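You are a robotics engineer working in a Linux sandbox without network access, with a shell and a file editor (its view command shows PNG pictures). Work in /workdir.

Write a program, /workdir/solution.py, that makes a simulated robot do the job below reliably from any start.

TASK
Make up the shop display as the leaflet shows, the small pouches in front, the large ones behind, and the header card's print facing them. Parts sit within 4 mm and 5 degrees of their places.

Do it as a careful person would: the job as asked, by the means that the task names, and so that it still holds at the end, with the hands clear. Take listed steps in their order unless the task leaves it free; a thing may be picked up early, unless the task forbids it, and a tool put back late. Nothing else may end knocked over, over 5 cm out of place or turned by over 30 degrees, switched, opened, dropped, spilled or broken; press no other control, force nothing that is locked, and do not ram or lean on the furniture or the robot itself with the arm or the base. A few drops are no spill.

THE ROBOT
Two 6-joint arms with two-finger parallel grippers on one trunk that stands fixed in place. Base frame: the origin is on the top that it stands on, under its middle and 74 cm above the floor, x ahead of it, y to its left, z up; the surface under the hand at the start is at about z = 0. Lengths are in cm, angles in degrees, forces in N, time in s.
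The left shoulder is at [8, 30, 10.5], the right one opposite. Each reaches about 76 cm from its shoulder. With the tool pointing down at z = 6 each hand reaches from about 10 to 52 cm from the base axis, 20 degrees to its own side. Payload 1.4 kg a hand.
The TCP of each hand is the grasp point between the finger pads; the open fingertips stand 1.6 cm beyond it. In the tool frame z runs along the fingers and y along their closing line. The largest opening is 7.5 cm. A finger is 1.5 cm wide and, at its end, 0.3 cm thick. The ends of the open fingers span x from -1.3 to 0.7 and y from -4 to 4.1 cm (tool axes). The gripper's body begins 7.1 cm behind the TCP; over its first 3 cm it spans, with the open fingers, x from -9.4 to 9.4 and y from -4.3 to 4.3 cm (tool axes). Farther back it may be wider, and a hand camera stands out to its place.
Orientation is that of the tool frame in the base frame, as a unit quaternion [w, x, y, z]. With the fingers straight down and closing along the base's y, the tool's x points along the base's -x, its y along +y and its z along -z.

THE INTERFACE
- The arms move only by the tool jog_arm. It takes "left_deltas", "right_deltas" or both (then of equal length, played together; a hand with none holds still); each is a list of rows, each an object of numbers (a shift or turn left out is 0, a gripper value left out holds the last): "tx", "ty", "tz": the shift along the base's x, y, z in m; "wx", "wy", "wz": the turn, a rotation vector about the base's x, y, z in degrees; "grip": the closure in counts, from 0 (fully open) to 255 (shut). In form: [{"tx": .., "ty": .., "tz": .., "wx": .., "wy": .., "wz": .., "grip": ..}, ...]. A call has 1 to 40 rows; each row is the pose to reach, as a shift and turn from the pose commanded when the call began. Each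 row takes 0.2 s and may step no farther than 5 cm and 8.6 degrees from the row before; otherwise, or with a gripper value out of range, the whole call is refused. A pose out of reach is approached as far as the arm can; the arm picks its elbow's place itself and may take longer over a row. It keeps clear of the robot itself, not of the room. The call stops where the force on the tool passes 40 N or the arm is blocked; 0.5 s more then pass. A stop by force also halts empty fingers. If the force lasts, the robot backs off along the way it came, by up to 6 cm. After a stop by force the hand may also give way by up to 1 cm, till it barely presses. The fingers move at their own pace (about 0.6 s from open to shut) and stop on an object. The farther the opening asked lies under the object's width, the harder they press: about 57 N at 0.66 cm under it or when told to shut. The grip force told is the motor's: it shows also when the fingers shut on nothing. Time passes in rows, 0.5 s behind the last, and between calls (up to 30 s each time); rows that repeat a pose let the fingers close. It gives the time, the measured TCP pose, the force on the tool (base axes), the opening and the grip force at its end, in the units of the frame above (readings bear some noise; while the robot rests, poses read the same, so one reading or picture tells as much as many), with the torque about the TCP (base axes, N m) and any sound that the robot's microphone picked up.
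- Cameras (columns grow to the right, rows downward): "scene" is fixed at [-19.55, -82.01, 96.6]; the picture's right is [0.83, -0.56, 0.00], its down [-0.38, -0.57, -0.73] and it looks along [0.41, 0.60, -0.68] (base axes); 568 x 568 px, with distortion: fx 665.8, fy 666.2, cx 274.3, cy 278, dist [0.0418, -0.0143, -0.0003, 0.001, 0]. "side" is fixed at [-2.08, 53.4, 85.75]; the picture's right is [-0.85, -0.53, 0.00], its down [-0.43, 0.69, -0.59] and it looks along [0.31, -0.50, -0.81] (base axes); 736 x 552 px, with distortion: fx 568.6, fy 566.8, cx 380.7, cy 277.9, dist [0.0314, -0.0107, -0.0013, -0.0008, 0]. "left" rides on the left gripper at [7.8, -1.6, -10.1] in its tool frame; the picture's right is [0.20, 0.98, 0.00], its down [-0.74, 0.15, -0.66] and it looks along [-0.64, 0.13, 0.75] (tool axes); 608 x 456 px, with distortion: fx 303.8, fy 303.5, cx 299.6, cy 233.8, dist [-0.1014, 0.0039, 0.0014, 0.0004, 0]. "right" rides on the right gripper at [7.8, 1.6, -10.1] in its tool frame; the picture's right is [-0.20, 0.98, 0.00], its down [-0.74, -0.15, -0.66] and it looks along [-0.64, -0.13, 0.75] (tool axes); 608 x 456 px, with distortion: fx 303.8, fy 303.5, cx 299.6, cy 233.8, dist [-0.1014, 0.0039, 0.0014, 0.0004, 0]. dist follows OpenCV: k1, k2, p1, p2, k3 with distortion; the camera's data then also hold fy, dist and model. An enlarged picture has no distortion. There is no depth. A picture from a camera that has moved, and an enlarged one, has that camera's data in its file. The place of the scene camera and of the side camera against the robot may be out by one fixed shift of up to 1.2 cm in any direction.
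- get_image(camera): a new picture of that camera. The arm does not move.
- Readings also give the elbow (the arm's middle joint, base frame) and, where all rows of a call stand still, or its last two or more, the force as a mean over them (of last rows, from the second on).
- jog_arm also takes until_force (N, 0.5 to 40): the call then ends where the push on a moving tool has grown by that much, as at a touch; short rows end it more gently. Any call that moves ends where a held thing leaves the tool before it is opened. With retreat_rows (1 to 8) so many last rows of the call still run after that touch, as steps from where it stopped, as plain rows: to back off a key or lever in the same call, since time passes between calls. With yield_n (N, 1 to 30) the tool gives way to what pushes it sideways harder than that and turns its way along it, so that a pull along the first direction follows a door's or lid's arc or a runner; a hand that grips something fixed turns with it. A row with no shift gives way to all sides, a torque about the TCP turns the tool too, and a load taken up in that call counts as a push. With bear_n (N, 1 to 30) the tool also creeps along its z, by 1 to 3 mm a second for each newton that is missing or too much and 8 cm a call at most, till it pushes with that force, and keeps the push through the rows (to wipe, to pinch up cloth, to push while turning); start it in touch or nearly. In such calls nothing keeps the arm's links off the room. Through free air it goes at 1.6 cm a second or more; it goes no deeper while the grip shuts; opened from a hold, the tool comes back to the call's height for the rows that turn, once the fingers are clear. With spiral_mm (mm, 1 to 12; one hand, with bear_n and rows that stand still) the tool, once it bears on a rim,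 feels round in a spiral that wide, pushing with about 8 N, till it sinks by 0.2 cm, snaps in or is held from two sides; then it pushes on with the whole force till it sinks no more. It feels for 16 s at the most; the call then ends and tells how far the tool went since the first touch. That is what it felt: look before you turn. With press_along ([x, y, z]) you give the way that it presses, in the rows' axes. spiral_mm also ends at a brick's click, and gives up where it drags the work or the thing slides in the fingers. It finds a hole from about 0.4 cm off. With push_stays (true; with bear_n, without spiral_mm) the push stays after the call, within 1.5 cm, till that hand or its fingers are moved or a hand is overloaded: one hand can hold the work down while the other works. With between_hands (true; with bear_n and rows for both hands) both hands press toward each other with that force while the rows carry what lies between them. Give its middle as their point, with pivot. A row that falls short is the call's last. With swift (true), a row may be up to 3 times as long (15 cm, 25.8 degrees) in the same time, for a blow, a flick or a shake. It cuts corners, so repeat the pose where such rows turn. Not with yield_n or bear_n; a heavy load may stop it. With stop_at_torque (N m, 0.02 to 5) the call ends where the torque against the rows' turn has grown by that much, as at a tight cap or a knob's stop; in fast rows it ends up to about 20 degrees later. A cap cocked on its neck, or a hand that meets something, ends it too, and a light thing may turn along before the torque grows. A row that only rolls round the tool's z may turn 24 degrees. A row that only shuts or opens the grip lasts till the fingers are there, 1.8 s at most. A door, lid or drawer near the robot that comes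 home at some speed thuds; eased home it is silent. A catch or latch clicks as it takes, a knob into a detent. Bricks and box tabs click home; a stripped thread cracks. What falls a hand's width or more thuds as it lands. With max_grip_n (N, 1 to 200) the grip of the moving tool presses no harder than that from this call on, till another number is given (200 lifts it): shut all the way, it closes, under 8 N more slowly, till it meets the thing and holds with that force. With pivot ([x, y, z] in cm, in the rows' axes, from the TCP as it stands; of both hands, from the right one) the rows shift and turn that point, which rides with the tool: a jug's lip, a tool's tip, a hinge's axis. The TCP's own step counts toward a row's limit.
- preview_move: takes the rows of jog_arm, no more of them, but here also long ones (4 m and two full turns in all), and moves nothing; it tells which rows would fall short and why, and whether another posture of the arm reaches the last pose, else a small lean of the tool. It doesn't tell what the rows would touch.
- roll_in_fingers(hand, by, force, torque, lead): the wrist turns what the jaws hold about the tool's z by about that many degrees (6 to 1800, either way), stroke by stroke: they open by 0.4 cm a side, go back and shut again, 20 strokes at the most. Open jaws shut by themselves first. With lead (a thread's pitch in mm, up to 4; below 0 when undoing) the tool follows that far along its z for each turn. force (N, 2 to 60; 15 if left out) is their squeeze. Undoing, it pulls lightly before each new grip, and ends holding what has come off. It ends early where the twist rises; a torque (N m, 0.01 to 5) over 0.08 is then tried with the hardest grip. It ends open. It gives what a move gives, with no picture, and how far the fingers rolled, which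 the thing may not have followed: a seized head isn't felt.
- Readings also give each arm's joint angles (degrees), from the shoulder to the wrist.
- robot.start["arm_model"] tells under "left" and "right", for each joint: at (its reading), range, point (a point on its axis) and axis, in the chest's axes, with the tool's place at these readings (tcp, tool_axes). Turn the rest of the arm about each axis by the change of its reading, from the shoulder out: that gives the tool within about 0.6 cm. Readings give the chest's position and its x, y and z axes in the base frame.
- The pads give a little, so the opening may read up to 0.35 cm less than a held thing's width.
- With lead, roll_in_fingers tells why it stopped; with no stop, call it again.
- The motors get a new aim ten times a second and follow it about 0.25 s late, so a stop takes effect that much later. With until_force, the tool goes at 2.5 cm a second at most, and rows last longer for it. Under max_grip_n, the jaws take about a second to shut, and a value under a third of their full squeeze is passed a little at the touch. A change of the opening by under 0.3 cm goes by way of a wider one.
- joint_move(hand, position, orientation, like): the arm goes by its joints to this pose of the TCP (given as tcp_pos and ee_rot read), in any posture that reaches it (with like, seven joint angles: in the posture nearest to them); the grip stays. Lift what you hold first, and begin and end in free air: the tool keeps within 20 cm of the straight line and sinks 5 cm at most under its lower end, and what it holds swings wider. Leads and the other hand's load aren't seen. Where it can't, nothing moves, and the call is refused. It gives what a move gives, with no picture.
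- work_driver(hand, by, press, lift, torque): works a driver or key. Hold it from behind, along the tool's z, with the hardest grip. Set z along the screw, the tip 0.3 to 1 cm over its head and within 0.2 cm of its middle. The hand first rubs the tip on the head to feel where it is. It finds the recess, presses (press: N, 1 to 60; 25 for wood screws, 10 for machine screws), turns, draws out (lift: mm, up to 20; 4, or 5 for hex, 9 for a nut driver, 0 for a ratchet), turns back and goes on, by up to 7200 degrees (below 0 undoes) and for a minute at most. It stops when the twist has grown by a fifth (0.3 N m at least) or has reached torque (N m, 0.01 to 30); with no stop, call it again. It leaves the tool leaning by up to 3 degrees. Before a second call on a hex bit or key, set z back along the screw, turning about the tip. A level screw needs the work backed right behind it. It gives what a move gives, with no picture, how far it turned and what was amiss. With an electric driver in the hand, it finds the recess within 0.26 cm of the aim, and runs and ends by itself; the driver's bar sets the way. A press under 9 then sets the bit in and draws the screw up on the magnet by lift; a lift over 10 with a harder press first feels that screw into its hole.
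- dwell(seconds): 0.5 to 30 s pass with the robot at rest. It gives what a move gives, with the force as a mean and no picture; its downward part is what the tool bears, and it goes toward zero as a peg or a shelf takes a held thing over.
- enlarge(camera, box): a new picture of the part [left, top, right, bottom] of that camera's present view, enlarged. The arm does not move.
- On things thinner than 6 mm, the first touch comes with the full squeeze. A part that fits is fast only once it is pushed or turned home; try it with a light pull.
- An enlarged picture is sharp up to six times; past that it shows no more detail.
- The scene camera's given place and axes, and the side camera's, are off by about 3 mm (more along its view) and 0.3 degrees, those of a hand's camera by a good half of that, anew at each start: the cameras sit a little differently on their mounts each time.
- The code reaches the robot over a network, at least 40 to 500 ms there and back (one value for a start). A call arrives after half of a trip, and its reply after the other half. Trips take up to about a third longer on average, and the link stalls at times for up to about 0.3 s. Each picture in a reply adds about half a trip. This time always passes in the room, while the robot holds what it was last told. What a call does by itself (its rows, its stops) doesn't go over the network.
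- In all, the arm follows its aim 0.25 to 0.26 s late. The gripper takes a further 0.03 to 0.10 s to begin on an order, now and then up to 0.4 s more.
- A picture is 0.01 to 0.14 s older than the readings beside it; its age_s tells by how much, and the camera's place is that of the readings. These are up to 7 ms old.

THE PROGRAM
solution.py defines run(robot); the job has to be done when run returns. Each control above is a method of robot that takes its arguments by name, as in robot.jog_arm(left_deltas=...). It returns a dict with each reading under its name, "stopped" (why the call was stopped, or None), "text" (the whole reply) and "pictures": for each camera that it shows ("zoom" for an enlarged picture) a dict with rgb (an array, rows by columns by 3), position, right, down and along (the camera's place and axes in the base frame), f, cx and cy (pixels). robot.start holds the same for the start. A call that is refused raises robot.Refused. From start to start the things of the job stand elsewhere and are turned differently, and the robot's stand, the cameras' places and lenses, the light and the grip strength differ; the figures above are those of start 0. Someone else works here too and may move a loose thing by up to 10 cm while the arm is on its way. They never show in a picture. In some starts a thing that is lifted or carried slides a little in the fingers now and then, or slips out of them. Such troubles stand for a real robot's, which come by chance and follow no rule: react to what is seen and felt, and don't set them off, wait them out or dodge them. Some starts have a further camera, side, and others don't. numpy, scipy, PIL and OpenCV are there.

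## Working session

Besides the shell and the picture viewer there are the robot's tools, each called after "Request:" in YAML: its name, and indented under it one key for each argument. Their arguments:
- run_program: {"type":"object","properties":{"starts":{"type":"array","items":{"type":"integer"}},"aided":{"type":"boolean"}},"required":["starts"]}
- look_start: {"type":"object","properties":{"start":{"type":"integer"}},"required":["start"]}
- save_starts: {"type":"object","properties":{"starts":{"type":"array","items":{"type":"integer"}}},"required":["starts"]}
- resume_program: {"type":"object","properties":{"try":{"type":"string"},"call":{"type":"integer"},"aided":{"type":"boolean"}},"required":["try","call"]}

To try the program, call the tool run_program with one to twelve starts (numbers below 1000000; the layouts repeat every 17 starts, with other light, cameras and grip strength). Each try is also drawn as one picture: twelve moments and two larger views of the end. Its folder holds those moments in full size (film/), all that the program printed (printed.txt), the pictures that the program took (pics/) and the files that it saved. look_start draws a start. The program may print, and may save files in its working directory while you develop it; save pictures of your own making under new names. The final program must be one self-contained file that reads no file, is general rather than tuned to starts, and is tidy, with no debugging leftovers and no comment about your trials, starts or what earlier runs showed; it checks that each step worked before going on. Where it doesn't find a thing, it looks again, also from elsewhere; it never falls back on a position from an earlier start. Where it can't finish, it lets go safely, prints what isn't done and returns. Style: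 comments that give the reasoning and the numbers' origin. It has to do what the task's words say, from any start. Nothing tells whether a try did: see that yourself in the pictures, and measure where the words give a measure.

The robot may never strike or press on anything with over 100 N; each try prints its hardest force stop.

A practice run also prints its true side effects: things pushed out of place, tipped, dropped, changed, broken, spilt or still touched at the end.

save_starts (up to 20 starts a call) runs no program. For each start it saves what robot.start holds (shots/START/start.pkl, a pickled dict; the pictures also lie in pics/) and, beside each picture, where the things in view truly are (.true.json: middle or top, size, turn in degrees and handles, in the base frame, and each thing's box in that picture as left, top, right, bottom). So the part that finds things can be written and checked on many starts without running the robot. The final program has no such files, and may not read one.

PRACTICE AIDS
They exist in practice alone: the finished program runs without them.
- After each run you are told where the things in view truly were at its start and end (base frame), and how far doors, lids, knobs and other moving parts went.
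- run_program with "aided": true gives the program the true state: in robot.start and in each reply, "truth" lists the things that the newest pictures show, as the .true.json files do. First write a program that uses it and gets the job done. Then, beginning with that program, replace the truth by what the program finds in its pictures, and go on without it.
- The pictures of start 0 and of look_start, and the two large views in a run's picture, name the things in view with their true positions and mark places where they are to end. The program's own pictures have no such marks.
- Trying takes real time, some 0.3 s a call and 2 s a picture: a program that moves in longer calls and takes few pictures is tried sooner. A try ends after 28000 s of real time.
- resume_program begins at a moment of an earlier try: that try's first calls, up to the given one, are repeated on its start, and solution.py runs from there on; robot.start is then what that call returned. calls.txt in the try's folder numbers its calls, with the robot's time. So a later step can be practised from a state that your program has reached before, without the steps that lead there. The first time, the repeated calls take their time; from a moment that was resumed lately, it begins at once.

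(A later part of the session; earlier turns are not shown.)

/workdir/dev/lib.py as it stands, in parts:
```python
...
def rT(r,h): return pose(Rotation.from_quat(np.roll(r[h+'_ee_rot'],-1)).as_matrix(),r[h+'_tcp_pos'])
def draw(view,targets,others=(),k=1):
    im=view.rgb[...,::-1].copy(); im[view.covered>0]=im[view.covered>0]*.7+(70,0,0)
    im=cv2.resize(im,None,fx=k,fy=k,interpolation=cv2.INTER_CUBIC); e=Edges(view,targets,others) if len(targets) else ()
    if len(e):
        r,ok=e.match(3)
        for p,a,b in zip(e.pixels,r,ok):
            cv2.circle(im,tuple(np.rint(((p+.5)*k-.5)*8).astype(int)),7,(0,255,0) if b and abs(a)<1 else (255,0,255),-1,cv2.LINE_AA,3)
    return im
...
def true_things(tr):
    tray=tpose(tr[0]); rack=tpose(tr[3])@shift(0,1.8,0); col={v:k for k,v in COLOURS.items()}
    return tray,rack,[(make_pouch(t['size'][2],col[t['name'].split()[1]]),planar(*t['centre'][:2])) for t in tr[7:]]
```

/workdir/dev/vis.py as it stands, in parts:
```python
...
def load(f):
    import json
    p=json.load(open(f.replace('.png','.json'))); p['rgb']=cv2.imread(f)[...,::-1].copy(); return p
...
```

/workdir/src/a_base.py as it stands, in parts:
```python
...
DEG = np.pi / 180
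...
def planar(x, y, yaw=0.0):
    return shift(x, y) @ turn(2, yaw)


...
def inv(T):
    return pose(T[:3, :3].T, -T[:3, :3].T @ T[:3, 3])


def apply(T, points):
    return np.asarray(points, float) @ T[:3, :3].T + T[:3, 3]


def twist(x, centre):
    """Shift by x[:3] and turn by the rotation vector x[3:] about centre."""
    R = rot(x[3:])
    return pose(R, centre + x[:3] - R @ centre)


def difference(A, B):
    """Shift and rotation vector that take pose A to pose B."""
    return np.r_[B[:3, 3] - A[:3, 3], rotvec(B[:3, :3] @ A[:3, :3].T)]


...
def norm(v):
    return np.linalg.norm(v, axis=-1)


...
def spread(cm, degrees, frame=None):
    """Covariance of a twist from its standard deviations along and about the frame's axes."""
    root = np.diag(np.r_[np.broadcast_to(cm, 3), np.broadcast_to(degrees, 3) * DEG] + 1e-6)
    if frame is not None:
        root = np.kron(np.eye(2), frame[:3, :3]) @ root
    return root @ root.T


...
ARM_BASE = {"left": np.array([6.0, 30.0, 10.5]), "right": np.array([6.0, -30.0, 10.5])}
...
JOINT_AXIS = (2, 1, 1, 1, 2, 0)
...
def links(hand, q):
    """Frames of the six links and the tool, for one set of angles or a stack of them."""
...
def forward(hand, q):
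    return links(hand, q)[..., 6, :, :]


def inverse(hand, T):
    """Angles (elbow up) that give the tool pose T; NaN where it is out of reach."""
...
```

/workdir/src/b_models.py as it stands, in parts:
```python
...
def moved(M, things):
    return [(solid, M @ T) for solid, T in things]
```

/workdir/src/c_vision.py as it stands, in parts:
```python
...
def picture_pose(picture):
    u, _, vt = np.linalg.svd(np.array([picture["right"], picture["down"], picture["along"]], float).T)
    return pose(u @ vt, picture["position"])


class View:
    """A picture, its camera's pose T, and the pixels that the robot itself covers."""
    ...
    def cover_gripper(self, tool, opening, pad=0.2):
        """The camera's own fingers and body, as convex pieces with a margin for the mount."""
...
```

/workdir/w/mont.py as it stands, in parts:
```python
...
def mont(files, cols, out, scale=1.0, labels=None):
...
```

View /workdir/w/a.png

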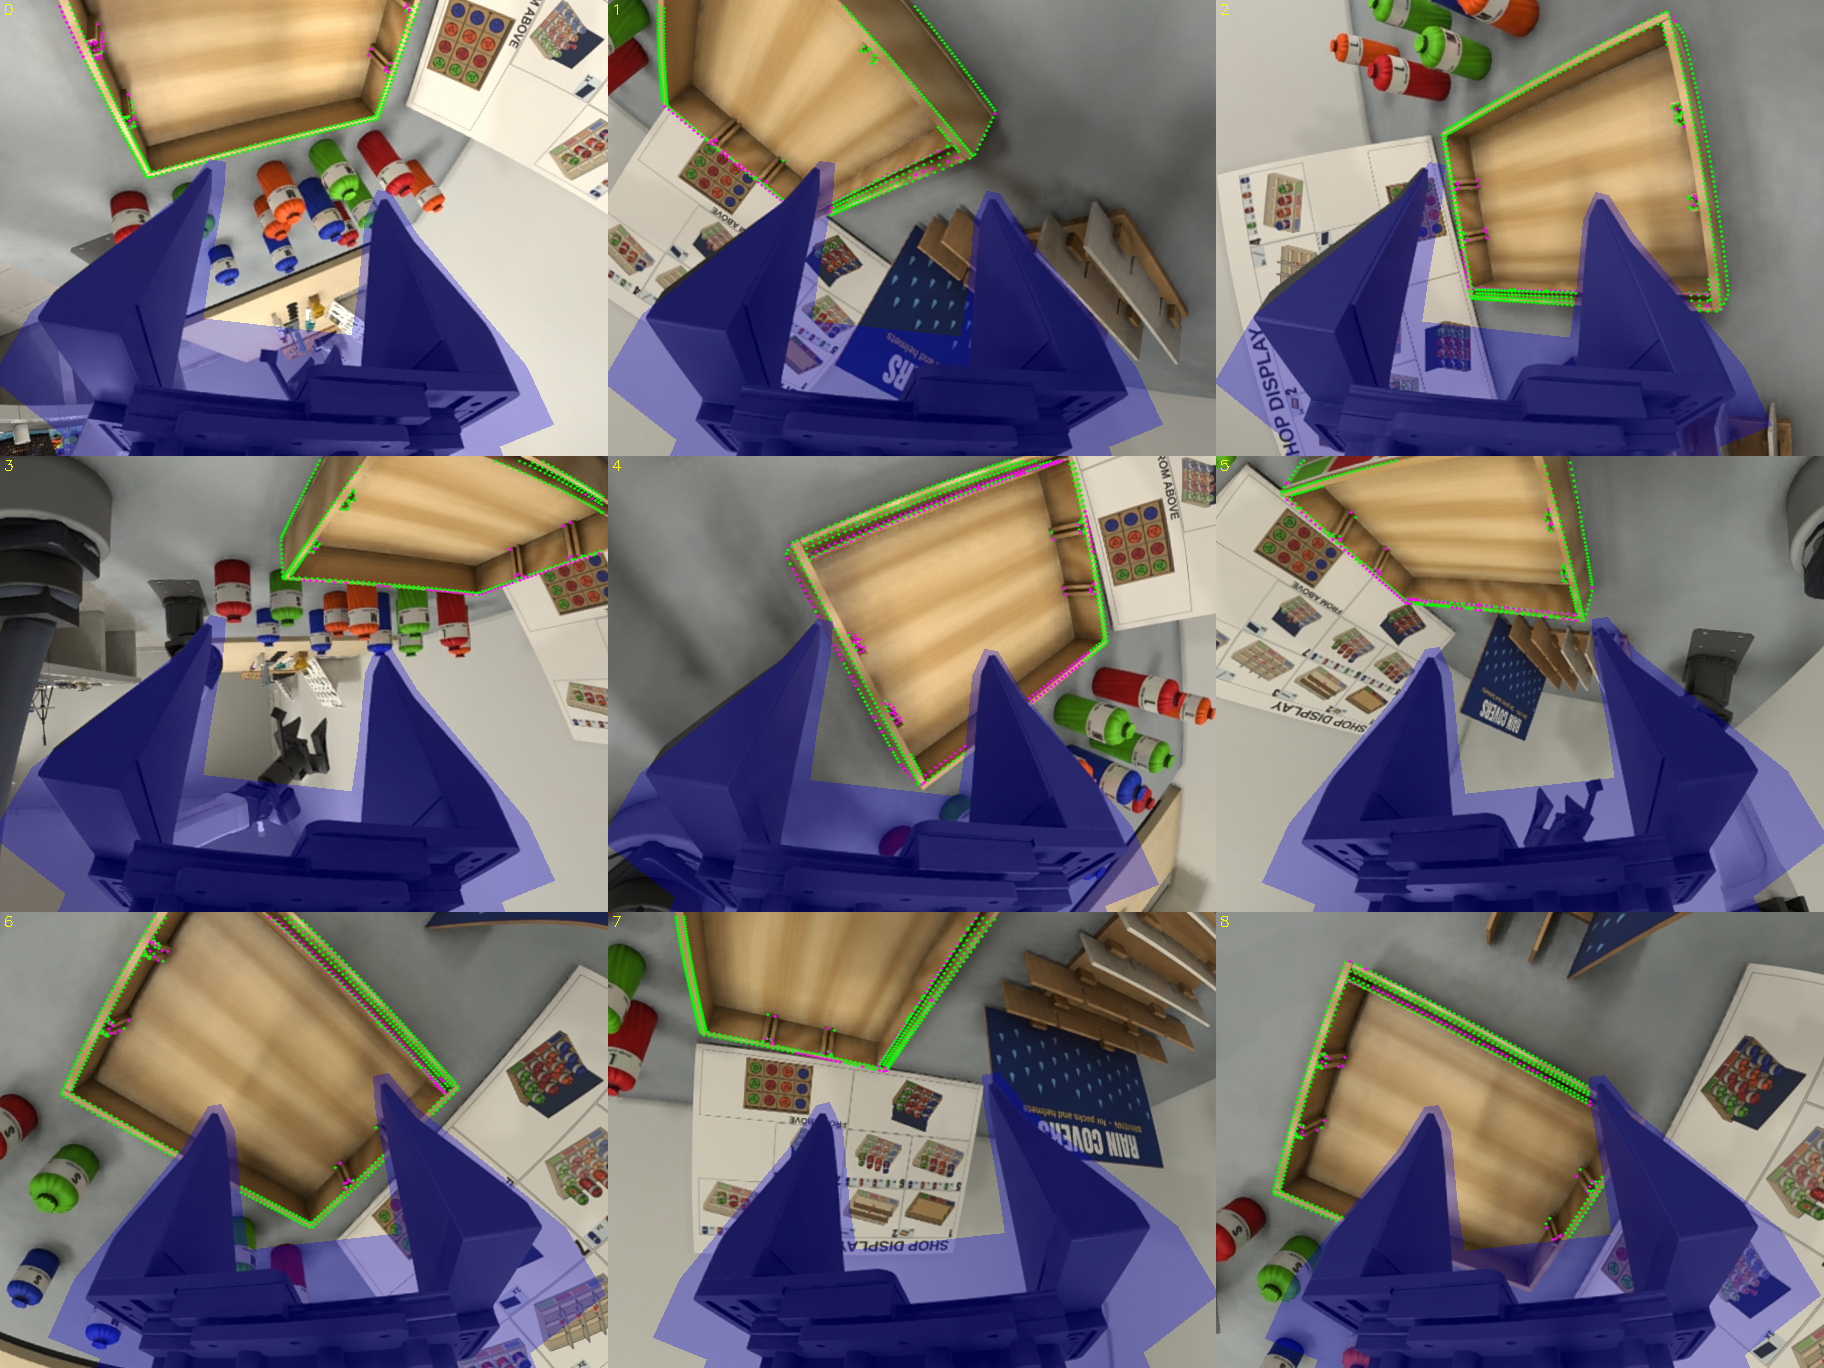

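```bash
cd /workdir; cat > dev/c2.py <<'E'
exec(open('/workdir/dev/lib.py').read())
from scipy.optimize import least_squares
data=pickle.load(open('w/cal.pkl','rb'))
MASS=[(1,(0,0,13),1.3),(2,(12,0,5),1.0),(3,(6,0,3),.45),(6,(-4.4,0,-11),.9)]
def torque(h,q):
    F=links(h,q); tau=np.zeros(6)
    for l,p,m in MASS:
        P=apply(F[l],p)
        for j in range(min(l,5)+1): tau[j]+=np.cross(P-F[j,:3,3],[0,0,-9.81*m])@F[j,:3,JOINT_AXIS[j]]/100
    return tau
def model(h,d,x,use):
    q=d['q']; tau=d['tau']
    dq=x[:6]+x[6:12]*tau*use[0]+x[12:18]*np.sign(d['lag'])*use[1]+x[30:36]*np.tanh(tau/.03)*use[2]+x[36:42]*(q-d['q0'])*use[3]
    return twist(x[18:24],ARM_BASE[h])@forward(h,q+dq)@twist(x[24:30],np.zeros(3))
S=np.r_[[3*DEG]*6,[0,.3*DEG,.3*DEG,1*DEG,1*DEG,1*DEG],[.5*DEG]*6,.3,.3,.2,.1*DEG,.1*DEG,.5*DEG,[.2]*3,[.2*DEG]*3,[.5*DEG]*6,[.02]*6]+1e-9
for (s,h),D in data.items():
    D=[d for d in D if d['share']>.6]
    for d in D:
        d['q']=inverse(h,d['T']); d['tau']=torque(h,d['q']); d['lag']=inverse(h,d['cmd'])-d['q']
        d['W']=np.linalg.cholesky(np.linalg.inv(np.linalg.inv(d['info']+1e-6*np.eye(6))+spread(.03,.05))).T
    for d in D: d['q0']=np.mean([e['q'] for e in D],0)
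    print(s,h,len(D))
    for use in ((0,0,0,0),(1,0,0,0),(1,1,0,0),(1,0,1,0),(1,0,0,1),(1,1,1,1)):
        f=lambda x:np.r_[np.concatenate([d['W']@difference(model(h,d,x*S,use),d['true']) for d in D]),x]
        r=least_squares(f,np.zeros(42),loss='soft_l1'); x=r.x*S
        R=np.array([difference(model(h,d,x,use),d['true']) for d in D])
        print(use,round(r.cost),np.median(norm(R[:,:3])).round(3),(np.median(norm(R[:,3:]))/DEG).round(2),end=' | ')
        if use==(1,1,1,1):
            print('\n off',x[:6]/DEG,'comp',x[6:12]/DEG,'\n lag',x[12:18]/DEG,'play',x[30:36]/DEG,'\n scale',x[36:42],'base',x[18:21],x[21:24]/DEG,'mount',x[24:27],x[27:30]/DEG)
    tau=np.array([d['tau'] for d in D]); lag=np.array([d['lag'] for d in D])/DEG
    print(' tau',tau.mean(0),tau.std(0)); print(' lag',lag.mean(0),lag.std(0),[np.polyfit(tau[:,j],lag[:,j],1).round(2) for j in (1,2,3)])
E
python dev/c2.py
```

```text
0 left 26
(0, 0, 0, 0) 90 0.171 0.3 | (1, 0, 0, 0) 81 0.141 0.26 | (1, 1, 0, 0) 77 0.126 0.23 | (1, 0, 1, 0) 74 0.154 0.27 | (1, 0, 0, 1) 79 0.139 0.28 | (1, 1, 1, 1) 66 0.125 0.25 | 
 off [ 0.949  0.155 -0.491 -2.974 -1.998  1.891] comp [-0.     0.06   0.148 -0.109  0.148 -0.   ] 
 lag [-0.064  0.006 -0.017 -0.019 -0.039 -0.007] play [ 0.     0.011 -0.013  0.156  0.199  0.   ] 
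 scale [-0.003 -0.003 -0.    -0.001  0.004 -0.001] base [-1.259 -0.037 -0.154] [ 0.453 -1.042  0.038] mount [-0.387  0.225  0.306] [-0.13  -0.116 -0.004]
 tau [ 0.     3.419  5.294  0.757 -0.028 -0.   ] [0.    1.971 0.321 0.307 0.155 0.   ]
 lag [ 0.024  0.036 -0.049 -0.002 -0.022  0.007] [0.216 0.279 0.412 0.338 0.229 0.29 ] [array([ 0.09, -0.26]), array([ 0.54, -2.88]), array([-0.52,  0.4 ])]
0 right 25
(0, 0, 0, 0) 117 0.232 0.47 | (1, 0, 0, 0) 100 0.253 0.55 | (1, 1, 0, 0) 93 0.245 0.47 | (1, 0, 1, 0) 97 0.251 0.51 | (1, 0, 0, 1) 92 0.273 0.38 | (1, 1, 1, 1) 83 0.27 0.41 | 
 off [ 0.05   0.837 -1.058  3.4   -0.904  0.779] comp [-0.    -0.049  0.201  0.078  0.255 -0.   ] 
 lag [ 0.01   0.037 -0.043 -0.092  0.095 -0.088] play [-0.     0.255 -0.028  0.063  0.058 -0.   ] 
 scale [-0.004  0.005 -0.002 -0.006 -0.005 -0.001] base [ 1.413 -0.008 -0.441] [-0.19  -1.145 -0.017] mount [-0.096  0.091  0.057] [-0.004 -0.061 -0.003]
 tau [ 0.     4.53   5.101  0.671 -0.01   0.   ] [0.    3.004 0.219 0.229 0.192 0.   ]
 lag [-0.031  0.118 -0.116  0.089  0.029 -0.106] [0.266 0.314 0.38  0.463 0.317 0.353] [array([ 0.05, -0.13]), array([ 0.65, -3.43]), array([-0.68,  0.55])]
4 left 26
(0, 0, 0, 0) 107 0.139 0.42 | (1, 0, 0, 0) 89 0.13 0.26 | (1, 1, 0, 0) 81 0.13 0.28 | (1, 0, 1, 0) 75 0.12 0.28 | (1, 0, 0, 1) 80 0.128 0.3 | (1, 1, 1, 1) 63 0.103 0.26 | 
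 off [ 0.259 -0.072 -0.348  2.328  0.312 -1.225] comp [-0.    -0.115  0.151  0.607  0.157  0.   ] 
 lag [-0.102 -0.032 -0.002 -0.03  -0.024 -0.11 ] play [ 0.     0.234 -0.01   0.132  0.146  0.   ] 
 scale [0.    0.024 0.002 0.007 0.    0.   ] base [ 1.125 -0.149 -0.252] [ 0.092 -0.524  0.013] mount [-0.132  0.105 -0.07 ] [-0.044 -0.155 -0.012]
 tau [0.    1.575 4.916 0.558 0.024 0.   ] [0.    2.256 0.271 0.324 0.176 0.   ]
 lag [ 0.059  0.07   0.062 -0.025 -0.009 -0.059] [0.516 0.275 0.28  0.319 0.372 0.512] [array([0.04, 0.01]), array([ 0.32, -1.53]), array([-0.1 ,  0.03])]
4 right 1
(0, 0, 0, 0) 1 0.122 0.13 | (1, 0, 0, 0) 1 0.144 0.16 | (1, 1, 0, 0) 1 0.142 0.16 | (1, 0, 1, 0) 1 0.143 0.16 | (1, 0, 0, 1) 1 0.144 0.16 | (1, 1, 1, 1) 1 0.141 0.15 | 
 off [-1.622  1.187 -0.395  4.192 -1.474  1.208] comp [ 0.     0.069 -0.02   0.197 -0.016 -0.   ] 
 lag [-0.04   0.031  0.011  0.068  0.037  0.031] play [-0.     0.031 -0.011  0.068 -0.037  0.   ] 
 scale [0. 0. 0. 0. 0. 0.] base [0.013 0.047 0.034] [-0.002 -0.001 -0.04 ] mount [-0.03   0.006 -0.027] [0.011 0.022 0.004]
 tau [0.    6.1   5.125 0.713 0.112 0.   ] [0. 0. 0. 0. 0. 0.]
 lag [ 0.119  0.368 -0.626  0.393 -0.337  0.162] [0. 0. 0. 0. 0. 0.] [array([0.03, 0.18]), array([-0.06, -0.31]), array([0.28, 0.2 ])]
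8 left 23
(0, 0, 0, 0) 60 0.161 0.31 | (1, 0, 0, 0) 49 0.139 0.29 | (1, 1, 0, 0) 44 0.116 0.3 | (1, 0, 1, 0) 48 0.144 0.29 | (1, 0, 0, 1) 46 0.135 0.29 | (1, 1, 1, 1) 42 0.114 0.33 | 
 off [ 0.898 -0.398  0.646 -0.056 -2.869 -0.392] comp [ 0.     0.159 -0.111  0.737  0.177 -0.   ] 
 lag [-0.047  0.013  0.001  0.013  0.019 -0.002] play [-0.    -0.262  0.018 -0.002  0.007  0.   ] 
 scale [-0.002 -0.01   0.002  0.004 -0.01  -0.   ] base [-0.049  0.272 -0.016] [ 0.052 -0.164  0.025] mount [ 0.357 -0.102 -0.286] [-0.114 -0.115  0.006]
 tau [ 0.     3.984  5.294  0.757 -0.074 -0.   ] [0.    2.361 0.273 0.254 0.151 0.   ]
 lag [ 0.078 -0.021 -0.105  0.074 -0.056  0.111] [0.215 0.437 0.62  0.492 0.233 0.307] [array([ 0.09, -0.37]), array([ 1.24, -6.68]), array([-1.13,  0.93])]
8 right 22
(0, 0, 0, 0) 73 0.189 0.39 | (1, 0, 0, 0) 58 0.143 0.39 | (1, 1, 0, 0) 57 0.152 0.4 | (1, 0, 1, 0) 54 0.142 0.4 | (1, 0, 0, 1) 51 0.161 0.37 | (1, 1, 1, 1) 44 0.15 0.33 | 
 off [ 0.204 -0.246 -0.681  0.181  0.021 -0.993] comp [-0.     0.062  0.17   0.014 -0.875  0.   ] 
 lag [ 0.062 -0.02  -0.021 -0.027  0.033 -0.023] play [ 0.    -0.007 -0.018  0.174 -0.114  0.   ] 
 scale [-0.011 -0.002 -0.001 -0.004 -0.024 -0.   ] base [0.134 0.045 0.021] [-0.033 -0.168  0.005] mount [-0.143 -0.025  0.206] [ 0.216 -0.095 -0.002]
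 tau [ 0.     5.239  5.257  0.717  0.085 -0.   ] [0.    2.427 0.347 0.325 0.129 0.   ]
 lag [ 0.131  0.016  0.05  -0.054 -0.08   0.079] [0.306 0.49  0.712 0.507 0.36  0.3  ] [array([ 0.06, -0.29]), array([ 0.8 , -4.17]), array([-0.75,  0.48])]/workdir/dev/c2.py:31: RankWarning: Polyfit may be poorly conditioned
  print(' tau',tau.mean(0),tau.std(0)); print(' lag',lag.mean(0),lag.std(0),[np.polyfit(tau[:,j],lag[:,j],1).round(2) for j in (1,2,3)])
/workdir/dev/c2.py:31: RankWarning: Polyfit may be poorly conditioned
  print(' tau',tau.mean(0),tau.std(0)); print(' lag',lag.mean(0),lag.std(0),[np.polyfit(tau[:,j],lag[:,j],1).round(2) for j in (1,2,3)])
/workdir/dev/c2.py:31: RankWarning: Polyfit may be poorly conditioned
  print(' tau',tau.mean(0),tau.std(0)); print(' lag',lag.mean(0),lag.std(0),[np.polyfit(tau[:,j],lag[:,j],1).round(2) for j in (1,2,3)])
```

```bash
cd /workdir; sed -i 's/,.3,.3,.2,.1\*DEG,.1\*DEG,.5\*DEG,/,1.5,1.5,1,1*DEG,1*DEG,.5*DEG,/; /print(. tau/d' dev/c2.py; python dev/c2.py 2>/dev/null; python - <<'E'
exec(open('/workdir/dev/lib.py').read())
data=pickle.load(open('w/cal.pkl','rb'))
for d in data[4,'right'][:12]:
    x=difference(d['T'],d['true']); print(np.round(d['q']/DEG),x[:3],x[3:]/DEG,d['count'],round(d['share'],2))
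log=pickle.load(open(f'runs/010_start4/log.pkl','rb'))
mont([e['pic']['rgb'][...,::-1] for e in log if 'pic' in e][26:38],4,'w/a.png',.7)
E
```

```text
0 left 26
(0, 0, 0, 0) 74 0.178 0.33 | (1, 0, 0, 0) 65 0.147 0.26 | (1, 1, 0, 0) 61 0.131 0.22 | (1, 0, 1, 0) 58 0.155 0.25 | (1, 0, 0, 1) 63 0.148 0.29 | (1, 1, 1, 1) 49 0.131 0.25 | 
 off [ 0.976  0.18  -0.701 -2.673 -2.03   1.871] comp [-0.     0.057  0.146 -0.269  0.165 -0.   ] 
 lag [-0.061  0.011 -0.02  -0.017 -0.038 -0.009] play [-0.     0.008 -0.019  0.174  0.2    0.   ] 
 scale [-0.003 -0.003 -0.    -0.004  0.004 -0.001] base [-1.261 -0.036 -0.255] [ 0.528 -1.088  0.026] mount [-0.387  0.226  0.29 ] [-0.132 -0.111 -0.004]
0 right 25
(0, 0, 0, 0) 99 0.239 0.44 | (1, 0, 0, 0) 84 0.27 0.49 | (1, 1, 0, 0) 77 0.238 0.42 | (1, 0, 1, 0) 80 0.268 0.47 | (1, 0, 0, 1) 75 0.273 0.35 | (1, 1, 1, 1) 66 0.253 0.36 | 
 off [ 0.074  0.616 -0.779  3.63  -0.901  0.859] comp [-0.    -0.037  0.127 -0.046  0.131  0.   ] 
 lag [ 0.01   0.041 -0.053 -0.091  0.087 -0.083] play [ 0.     0.261 -0.021  0.065  0.07   0.   ] 
 scale [-0.003  0.002 -0.003 -0.009 -0.003 -0.002] base [ 1.46   0.026 -0.581] [-0.33  -1.2    0.002] mount [-0.11   0.073 -0.003] [-0.029 -0.016 -0.002]
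4 left 26
(0, 0, 0, 0) 98 0.131 0.41 | (1, 0, 0, 0) 78 0.122 0.25 | (1, 1, 0, 0) 71 0.123 0.24 | (1, 0, 1, 0) 65 0.117 0.24 | (1, 0, 0, 1) 71 0.129 0.26 | (1, 1, 1, 1) 54 0.098 0.22 | 
 off [ 0.293  0.175 -0.683  2.701  0.292 -1.209] comp [ 0.    -0.143  0.154  0.433  0.397 -0.   ] 
 lag [-0.099 -0.029 -0.002 -0.032 -0.023 -0.111] play [ 0.     0.217 -0.019  0.14   0.138 -0.   ] 
 scale [0.    0.026 0.001 0.003 0.    0.   ] base [ 1.113 -0.161 -0.376] [ 0.116 -0.718  0.008] mount [-0.136  0.111 -0.034] [-0.029 -0.131 -0.012]
4 right 1
(0, 0, 0, 0) 1 0.215 0.27 | (1, 0, 0, 0) 1 0.222 0.28 | (1, 1, 0, 0) 1 0.219 0.28 | (1, 0, 1, 0) 1 0.22 0.28 | (1, 0, 0, 1) 1 0.222 0.28 | (1, 1, 1, 1) 1 0.216 0.27 | 
 off [-1.939  0.831  0.659  3.237 -1.21   0.828] comp [-0.     0.05   0.033  0.177 -0.014 -0.   ] 
 lag [-0.045  0.022 -0.018  0.062  0.031  0.022] play [-0.     0.022  0.018  0.062 -0.031  0.   ] 
 scale [0. 0. 0. 0. 0. 0.] base [0.073 0.233 0.467] [-0.105 -0.017 -0.045] mount [-0.01  -0.001 -0.014] [0.007 0.013 0.004]
8 left 23
(0, 0, 0, 0) 57 0.157 0.29 | (1, 0, 0, 0) 47 0.145 0.31 | (1, 1, 0, 0) 42 0.134 0.3 | (1, 0, 1, 0) 46 0.151 0.3 | (1, 0, 0, 1) 44 0.144 0.3 | (1, 1, 1, 1) 40 0.118 0.3 | 
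 off [ 0.908 -0.257  0.39  -0.039 -2.9   -0.414] comp [ 0.     0.147 -0.068  0.717  0.242  0.   ] 
 lag [-0.046  0.014  0.001  0.013  0.019 -0.009] play [ 0.    -0.223  0.011 -0.001  0.013 -0.   ] 
 scale [-0.003 -0.009  0.002  0.004 -0.01  -0.   ] base [-0.062  0.297 -0.013] [ 0.022 -0.29   0.024] mount [ 0.353 -0.1   -0.264] [-0.107 -0.121  0.005]
8 right 22
(0, 0, 0, 0) 69 0.202 0.42 | (1, 0, 0, 0) 54 0.147 0.4 | (1, 1, 0, 0) 53 0.154 0.42 | (1, 0, 1, 0) 51 0.145 0.4 | (1, 0, 0, 1) 48 0.154 0.38 | (1, 1, 1, 1) 42 0.156 0.32 | 
 off [ 0.213 -0.138 -0.343 -0.011  0.057 -0.961] comp [-0.     0.056  0.138  0.129 -0.785  0.   ] 
 lag [ 0.058 -0.018 -0.016 -0.026  0.036 -0.019] play [-0.    -0.004 -0.009  0.175 -0.123 -0.   ] 
 scale [-0.01  -0.001 -0.001 -0.003 -0.025  0.   ] base [0.15  0.05  0.054] [ 0.053 -0.353  0.006] mount [-0.153 -0.026  0.229] [ 0.203 -0.073 -0.002]
[ 73.  12.   6.  35. -21.  30.] [ 0.7   -0.43  -0.368] [-3.077  0.727 -2.963] 117 0.23
[ 74.  49. -50.  74.  17.   2.] [ 1.823 -0.988 -1.088] [-2.245  1.048 -2.898] 156 0.34
[86. 15. -9. 39. -9. -1.] [ 0.199 -0.224 -0.074] [-0.956 -2.274 -0.502] 86 0.32
[ 73.  44. -53.  59. -23. -66.] [ 0.114 -0.834 -1.499] [-4.405 -0.938 -1.919] 144 0.38
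[ 79.  45. -38.  43. -32.  31.] [-0.428 -1.847 -1.043] [-3.856  5.707 -5.524] 147 0.19
[ 63.  14. -10.  37. -22. -41.] [-0.039  0.34  -0.276] [-3.959  2.985 -1.773] 142 0.34
[ 68.  44. -50.  76.  34.  19.] [ 0.7   -1.473 -0.423] [-3.741 -0.563 -3.591] 174 0.35
[ 68.  38. -41.  71.  -5. -19.] [ 0.908 -0.143 -0.936] [-3.255 -0.43  -4.411] 163 0.26
[ 74.  39. -44.  55. -11. -99.] [ 0.185 -1.226 -1.344] [-7.01  -2.641 -0.454] 115 0.24
[ 79.  41. -40.  63. -15. -81.] [ 0.474 -1.542 -0.523] [-4.863  0.025 -2.966] 185 0.34
[ 68.   6.  10.  25.   5. -66.] [-0.052  0.207 -0.895] [-6.647  3.103 -2.596] 142 0.33
[ 73.  21.  -4.  37. -31.  54.] [-0.332 -1.211 -0.739] [-2.538  3.872 -0.994] 113 0.19
```

View /workdir/w/a.png

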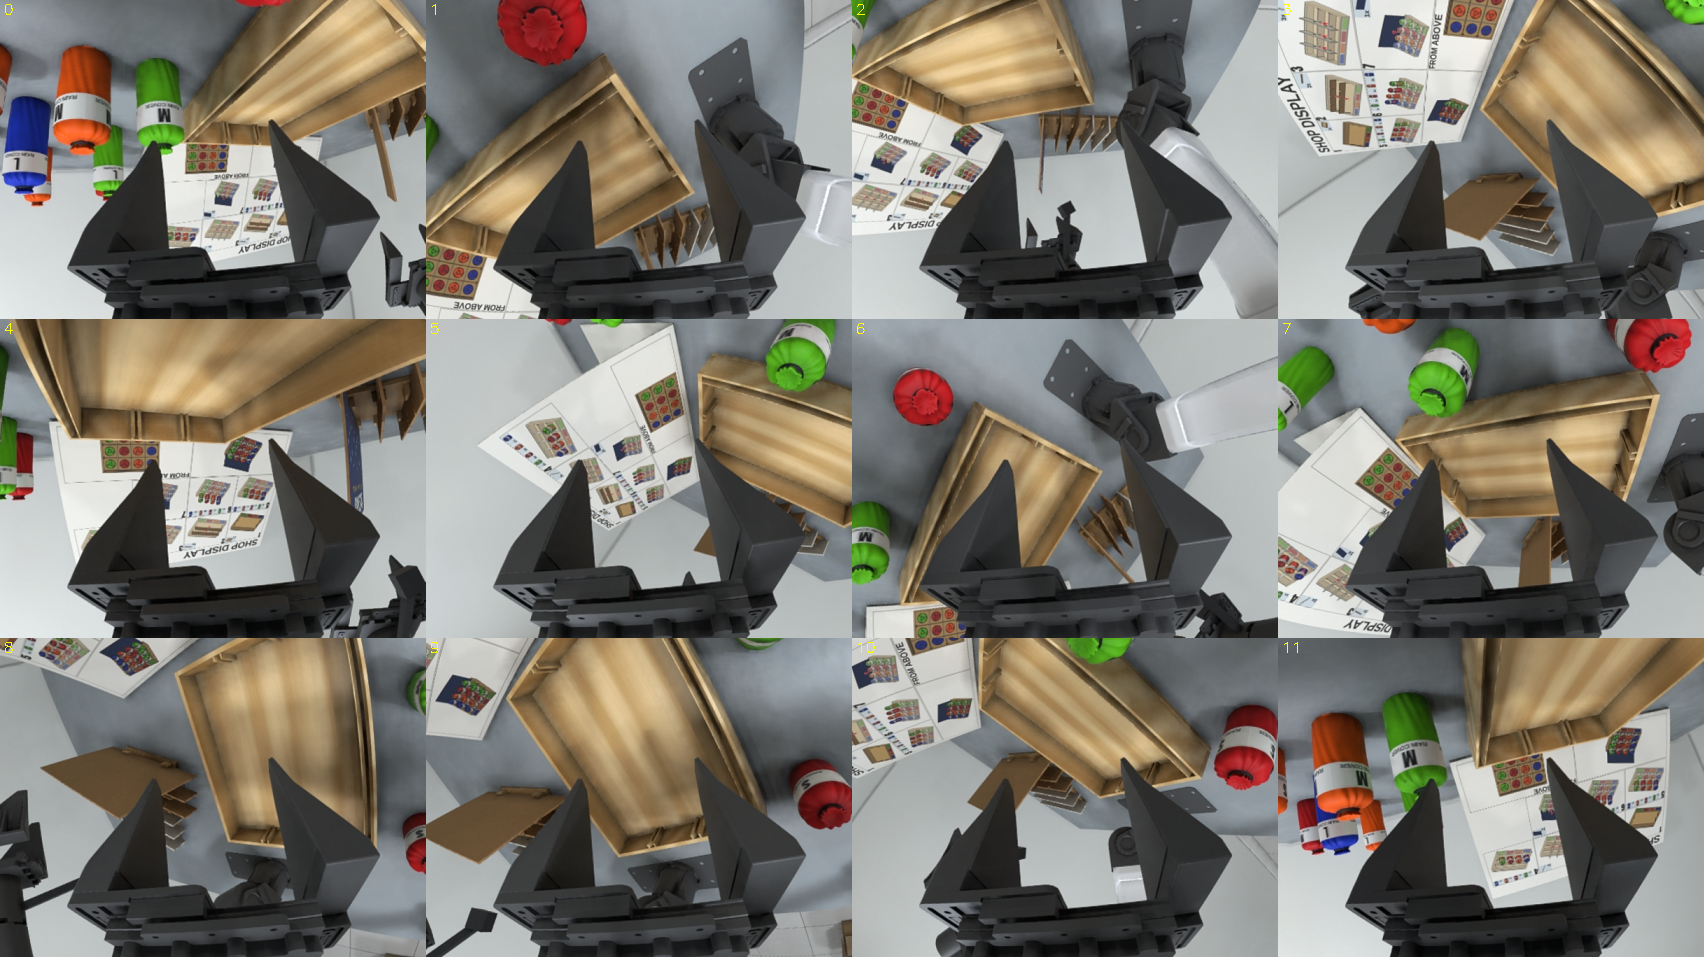

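```bash
cd /workdir; cat > dev/c3.py <<'E'
exec(open('/workdir/dev/lib.py').read())
s=4; log=pickle.load(open(f'runs/010_start{s}/log.pkl','rb')); tray,rack,pouches=true_things(log[-1]['truth']); ims=[]
oth=pouches+moved(rack,RACKED)+[(LEAFLET,planar(45.9,30.9,.05))]
for i,e in enumerate(log):
    if 'pic' not in e or e['args']['camera']!='right' or len(ims)>11: continue
    h=e['args']['camera']; v=View(e['pic']); T=rT(e['r'],h); v.cover_gripper(T,7.5); T0=v.T
    ims.append(draw(v,[(TRAY,tray)],oth))
    for k in range(3):
        f=Fit([v],[(TRAY,tray)],oth,T[:3,3],spread(1.3,3) if k<2 else spread(.5,1.5)); v.T=inv(f.M)@v.T
    d=difference(T,v.T@inv(T0)@T); print(np.round(e['q']/DEG),d[:3],d[3:]/DEG,f.count,round(f.share,2)); ims.append(draw(v,[(TRAY,tray)],oth))
mont(ims,4,'w/a.png',.8)
E
python dev/c3.py
```

```text
Traceback (most recent call last):
  File "/workdir/dev/c3.py", line 6, in <module>
    h=e['args']['camera']; v=View(e['pic']); T=rT(e['r'],h); v.cover_gripper(T,7.5); T0=v.T
                                               ~~^^^^^^^^^^
  File "<string>", line 10, in rT
KeyError: 'right_ee_rot'
```

View /workdir/w/a.png

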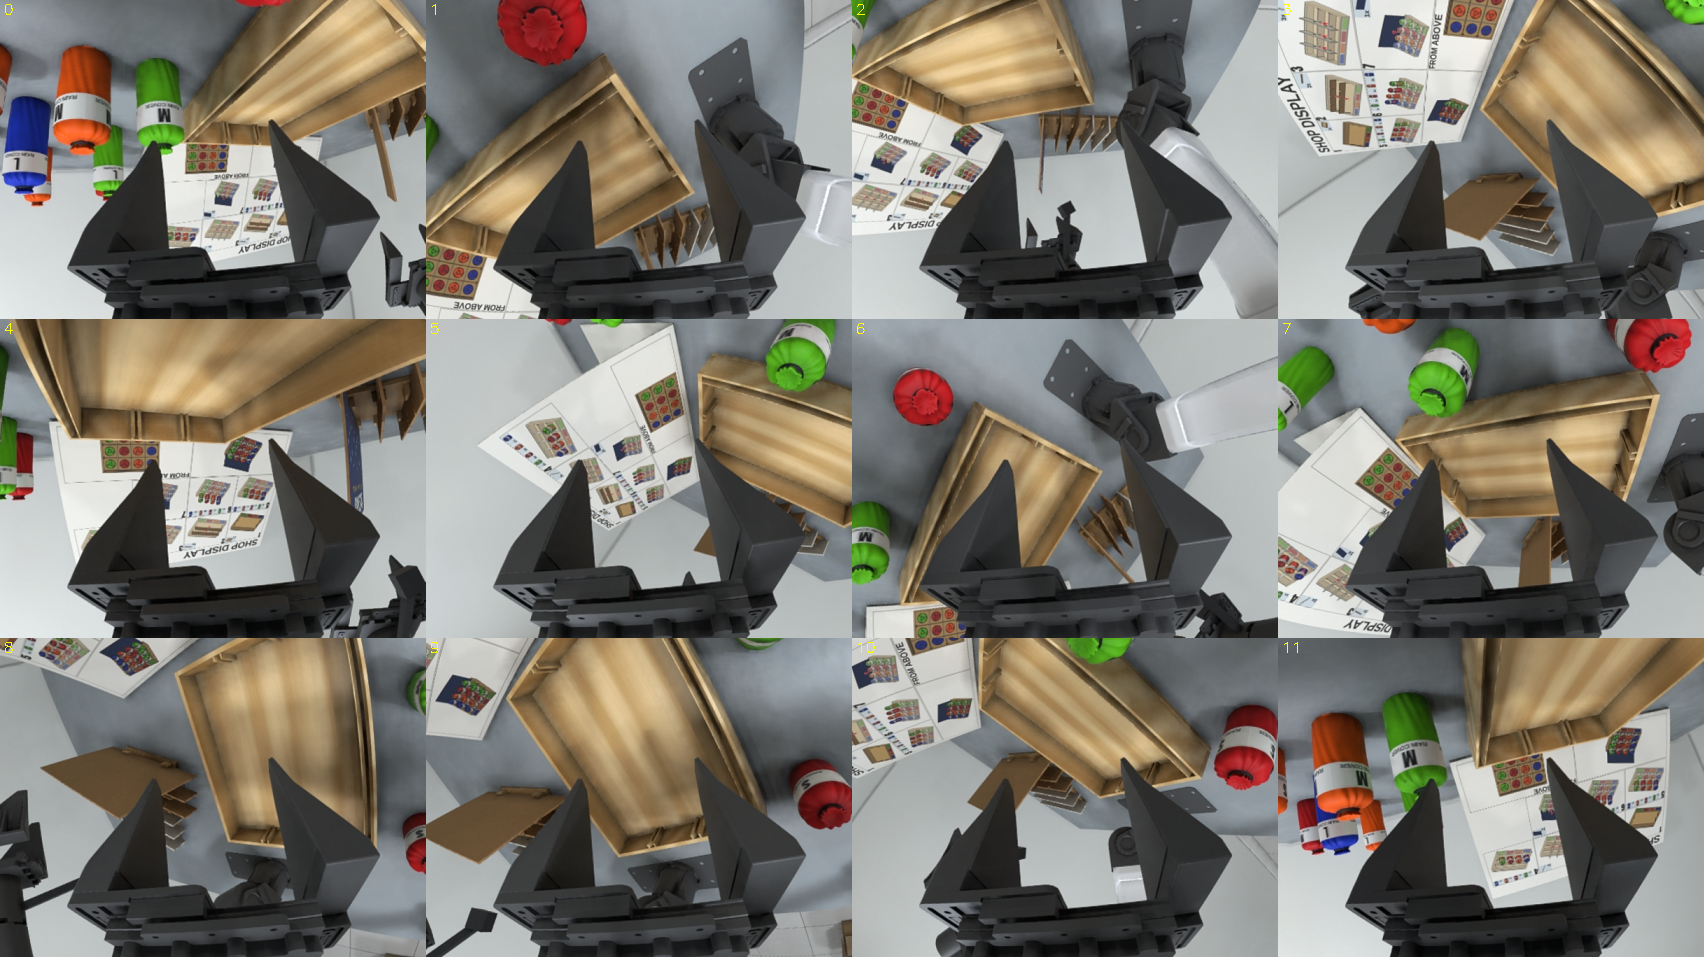

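```bash
cd /workdir; sed -i "s/T=rT(e\['r'\],h)/T=rT(log[i-1]['r'],h)/" dev/c3.py; python dev/c3.py; python - <<'E'
exec(open('/workdir/dev/lib.py').read())
for s in (0,4,8):
    log=pickle.load(open(f'runs/010_start{s}/log.pkl','rb')); st=pickle.load(open(f'shots/{s}/start.pkl','rb')); X=[]
    for i,e in enumerate(log):
        if 'pic' in e:
            h=e['args']['camera']; mount=inv(rT(st,h))@picture_pose(st['pictures'][h]); d=difference(rT(log[i-1]['r'],h),picture_pose(e['pic'])@inv(mount)); X.append((norm(d[:3]),norm(d[3:])/DEG))
    print(np.median(X,0),np.max(X,0)); print(mount); print({k:v for k,v in e.get('pic',log[-3]['pic']).items() if k!='rgb'})
print(log[-3]['r'])
E
```

```text
[ 73.  12.   6.  35. -21.  30.] [ 1.487 -2.427 -1.882] [-5.571  1.924 -2.139] 374 0.75
[ 74.  49. -50.  74.  17.   2.] [ 1.782 -2.711 -1.266] [-8.402  0.693 -3.116] 399 0.78
[86. 15. -9. 39. -9. -1.] [ 1.869 -2.433 -2.457] [-7.265  0.908 -2.633] 392 0.77
[ 73.  44. -53.  59. -23. -66.] [ 1.243 -1.7   -2.251] [-5.72   1.418 -2.464] 356 0.8
[ 79.  45. -38.  43. -32.  31.] [ 1.874 -2.126 -2.516] [-5.588  1.193 -2.067] 1059 0.82
[ 63.  14. -10.  37. -22. -41.] [ 0.598 -1.789 -1.88 ] [-4.721  2.569 -2.558] 283 0.8
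[0.104 0.139] [0.167 0.278]
[[ -0.204  -0.739  -0.642   7.758]
 [  0.979  -0.155  -0.134   1.627]
 [ -0.     -0.656   0.755 -10.263]
 [  0.      0.      0.      1.   ]]
{'position': array([ 21.39, -17.09,  19.83]), 'right': array([-0.845,  0.386,  0.371]), 'down': array([0.47 , 0.201, 0.86 ]), 'along': array([ 0.257,  0.9  , -0.351]), 'f': 303.8, 'cx': 299.6, 'cy': 233.8, 'fy': 303.5, 'dist': array([-0.101,  0.004,  0.001,  0.   ,  0.   ]), 'model': 'radial', 'age_s': 0.026}
[0.088 0.144] [0.352 0.534]
[[ -0.205  -0.739  -0.642   7.783]
 [  0.979  -0.155  -0.135   1.608]
 [  0.     -0.656   0.755 -10.213]
 [  0.      0.      0.      1.   ]]
{'position': array([15.89, 14.77, 30.35]), 'right': array([0.779, 0.621, 0.087]), 'down': array([ 0.625, -0.78 , -0.035]), 'along': array([ 0.046,  0.082, -0.996]), 'f': 303.8, 'cx': 299.6, 'cy': 233.8, 'fy': 303.5, 'dist': array([-0.101,  0.004,  0.001,  0.   ,  0.   ]), 'model': 'radial', 'age_s': 0.013}
[0.07  0.136] [0.18  0.276]
[[ -0.204  -0.739  -0.642   7.738]
 [  0.979  -0.155  -0.133   1.597]
 [ -0.001  -0.656   0.755 -10.197]
 [  0.      0.      0.      1.   ]]
{'position': array([ 35.03, -13.77,  19.37]), 'right': array([-0.602, -0.617, -0.507]), 'down': array([-0.681,  0.066,  0.729]), 'along': array([-0.416,  0.785, -0.46 ]), 'f': 303.8, 'cx': 299.6, 'cy': 233.8, 'fy': 303.5, 'dist': array([-0.101,  0.004,  0.001,  0.   ,  0.   ]), 'model': 'radial', 'age_s': 0.054}
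{'stopped': None, 'text': 'taken', 'taken': '', 'truth': [{'name': 'display tray', 'centre': [32.5, 0.8, 2.2], 'size': [26.8, 20.9, 4.4], 'yaw': -91.0, 'tilt': 0, 'foot_top_z': [0.0, 4.4]}, {'name': 'short divider', 'centre': [19.8, 29.6, 2.7], 'size': [18.8, 0.3, 3.8], 'yaw': -73.0, 'tilt': 0, 'foot_top_z': [0.8, 4.6]}, {'name': 'short divider', 'centre': [23.3, 30.6, 2.7], 'size': [18.8, 0.3, 3.8], 'yaw': -73.0, 'tilt': 0, 'foot_top_z': [0.8, 4.6]}, {'name': 'short divider', 'centre': [26.7, 31.7, 2.7], 'size': [18.8, 0.3, 3.8], 'yaw': -73.0, 'tilt': 0, 'foot_top_z': [0.8, 4.6]}, {'name': 'long divider', 'centre': [30.1, 32.8, 2.7], 'size': [25.4, 0.3, 3.8], 'yaw': -73.0, 'tilt': 0, 'foot_top_z': [0.8, 4.6]}, {'name': 'long divider', 'centre': [33.6, 33.8, 2.7], 'size': [25.4, 0.3, 3.8], 'yaw': -73.0, 'tilt': 0, 'foot_top_z': [0.8, 4.6]}, {'name': 'header card', 'centre': [37.4, 35.0, 9.1], 'size': [25.2, 0.3, 16.5], 'yaw': -73.0, 'tilt': 3, 'foot_top_z': [0.8, 17.3]}, {'name': 'small blue pouch', 'centre': [16.1, -23.7, 3.6], 'size': [4.4, 4.4, 7.2], 'yaw': -95.0, 'tilt': 0, 'foot_top_z': [0.0, 7.2]}, {'name': 'small orange pouch', 'centre': [34.1, -29.4, 3.6], 'size': [4.4, 4.4, 7.2], 'yaw': -54.0, 'tilt': 0, 'foot_top_z': [0.0, 7.2]}, {'name': 'small red pouch', 'centre': [23.6, -18.0, 3.6], 'size': [4.4, 4.4, 7.2], 'yaw': -110.0, 'tilt': 0, 'foot_top_z': [0.0, 7.2]}, {'name': 'small green pouch', 'centre': [24.3, -28.6, 3.6], 'size': [4.4, 4.4, 7.2], 'yaw': -33.0, 'tilt': 0, 'foot_top_z': [0.0, 7.2]}, {'name': 'medium blue pouch', 'centre': [31.1, -38.6, 4.5], 'size': [4.4, 4.4, 9.0], 'yaw': -98.0, 'tilt': 0, 'foot_top_z': [0.0, 9.0]}, {'name': 'medium orange pouch', 'centre': [31.3, -18.3, 4.5], 'size': [4.4, 4.4, 9.0], 'yaw': -88.0, 'tilt': 0, 'foot_top_z': [0.0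, 9.0]}, {'name': 'medium red pouch', 'centre': [38.6, -37.8, 4.5], 'size': [4.4, 4.4, 9.0], 'yaw': -69.0, 'tilt': 0, 'foot_top_z': [0.0, 9.0]}, {'name': 'medium green pouch', 'centre': [39.6, -17.0, 4.5], 'size': [4.4, 4.4, 9.0], 'yaw': -80.0, 'tilt': 0, 'foot_top_z': [0.0, 9.0]}, {'name': 'large blue pouch', 'centre': [41.5, -25.7, 5.4], 'size': [4.4, 4.4, 10.8], 'yaw': -71.0, 'tilt': 0, 'foot_top_z': [0.0, 10.8]}]}
```

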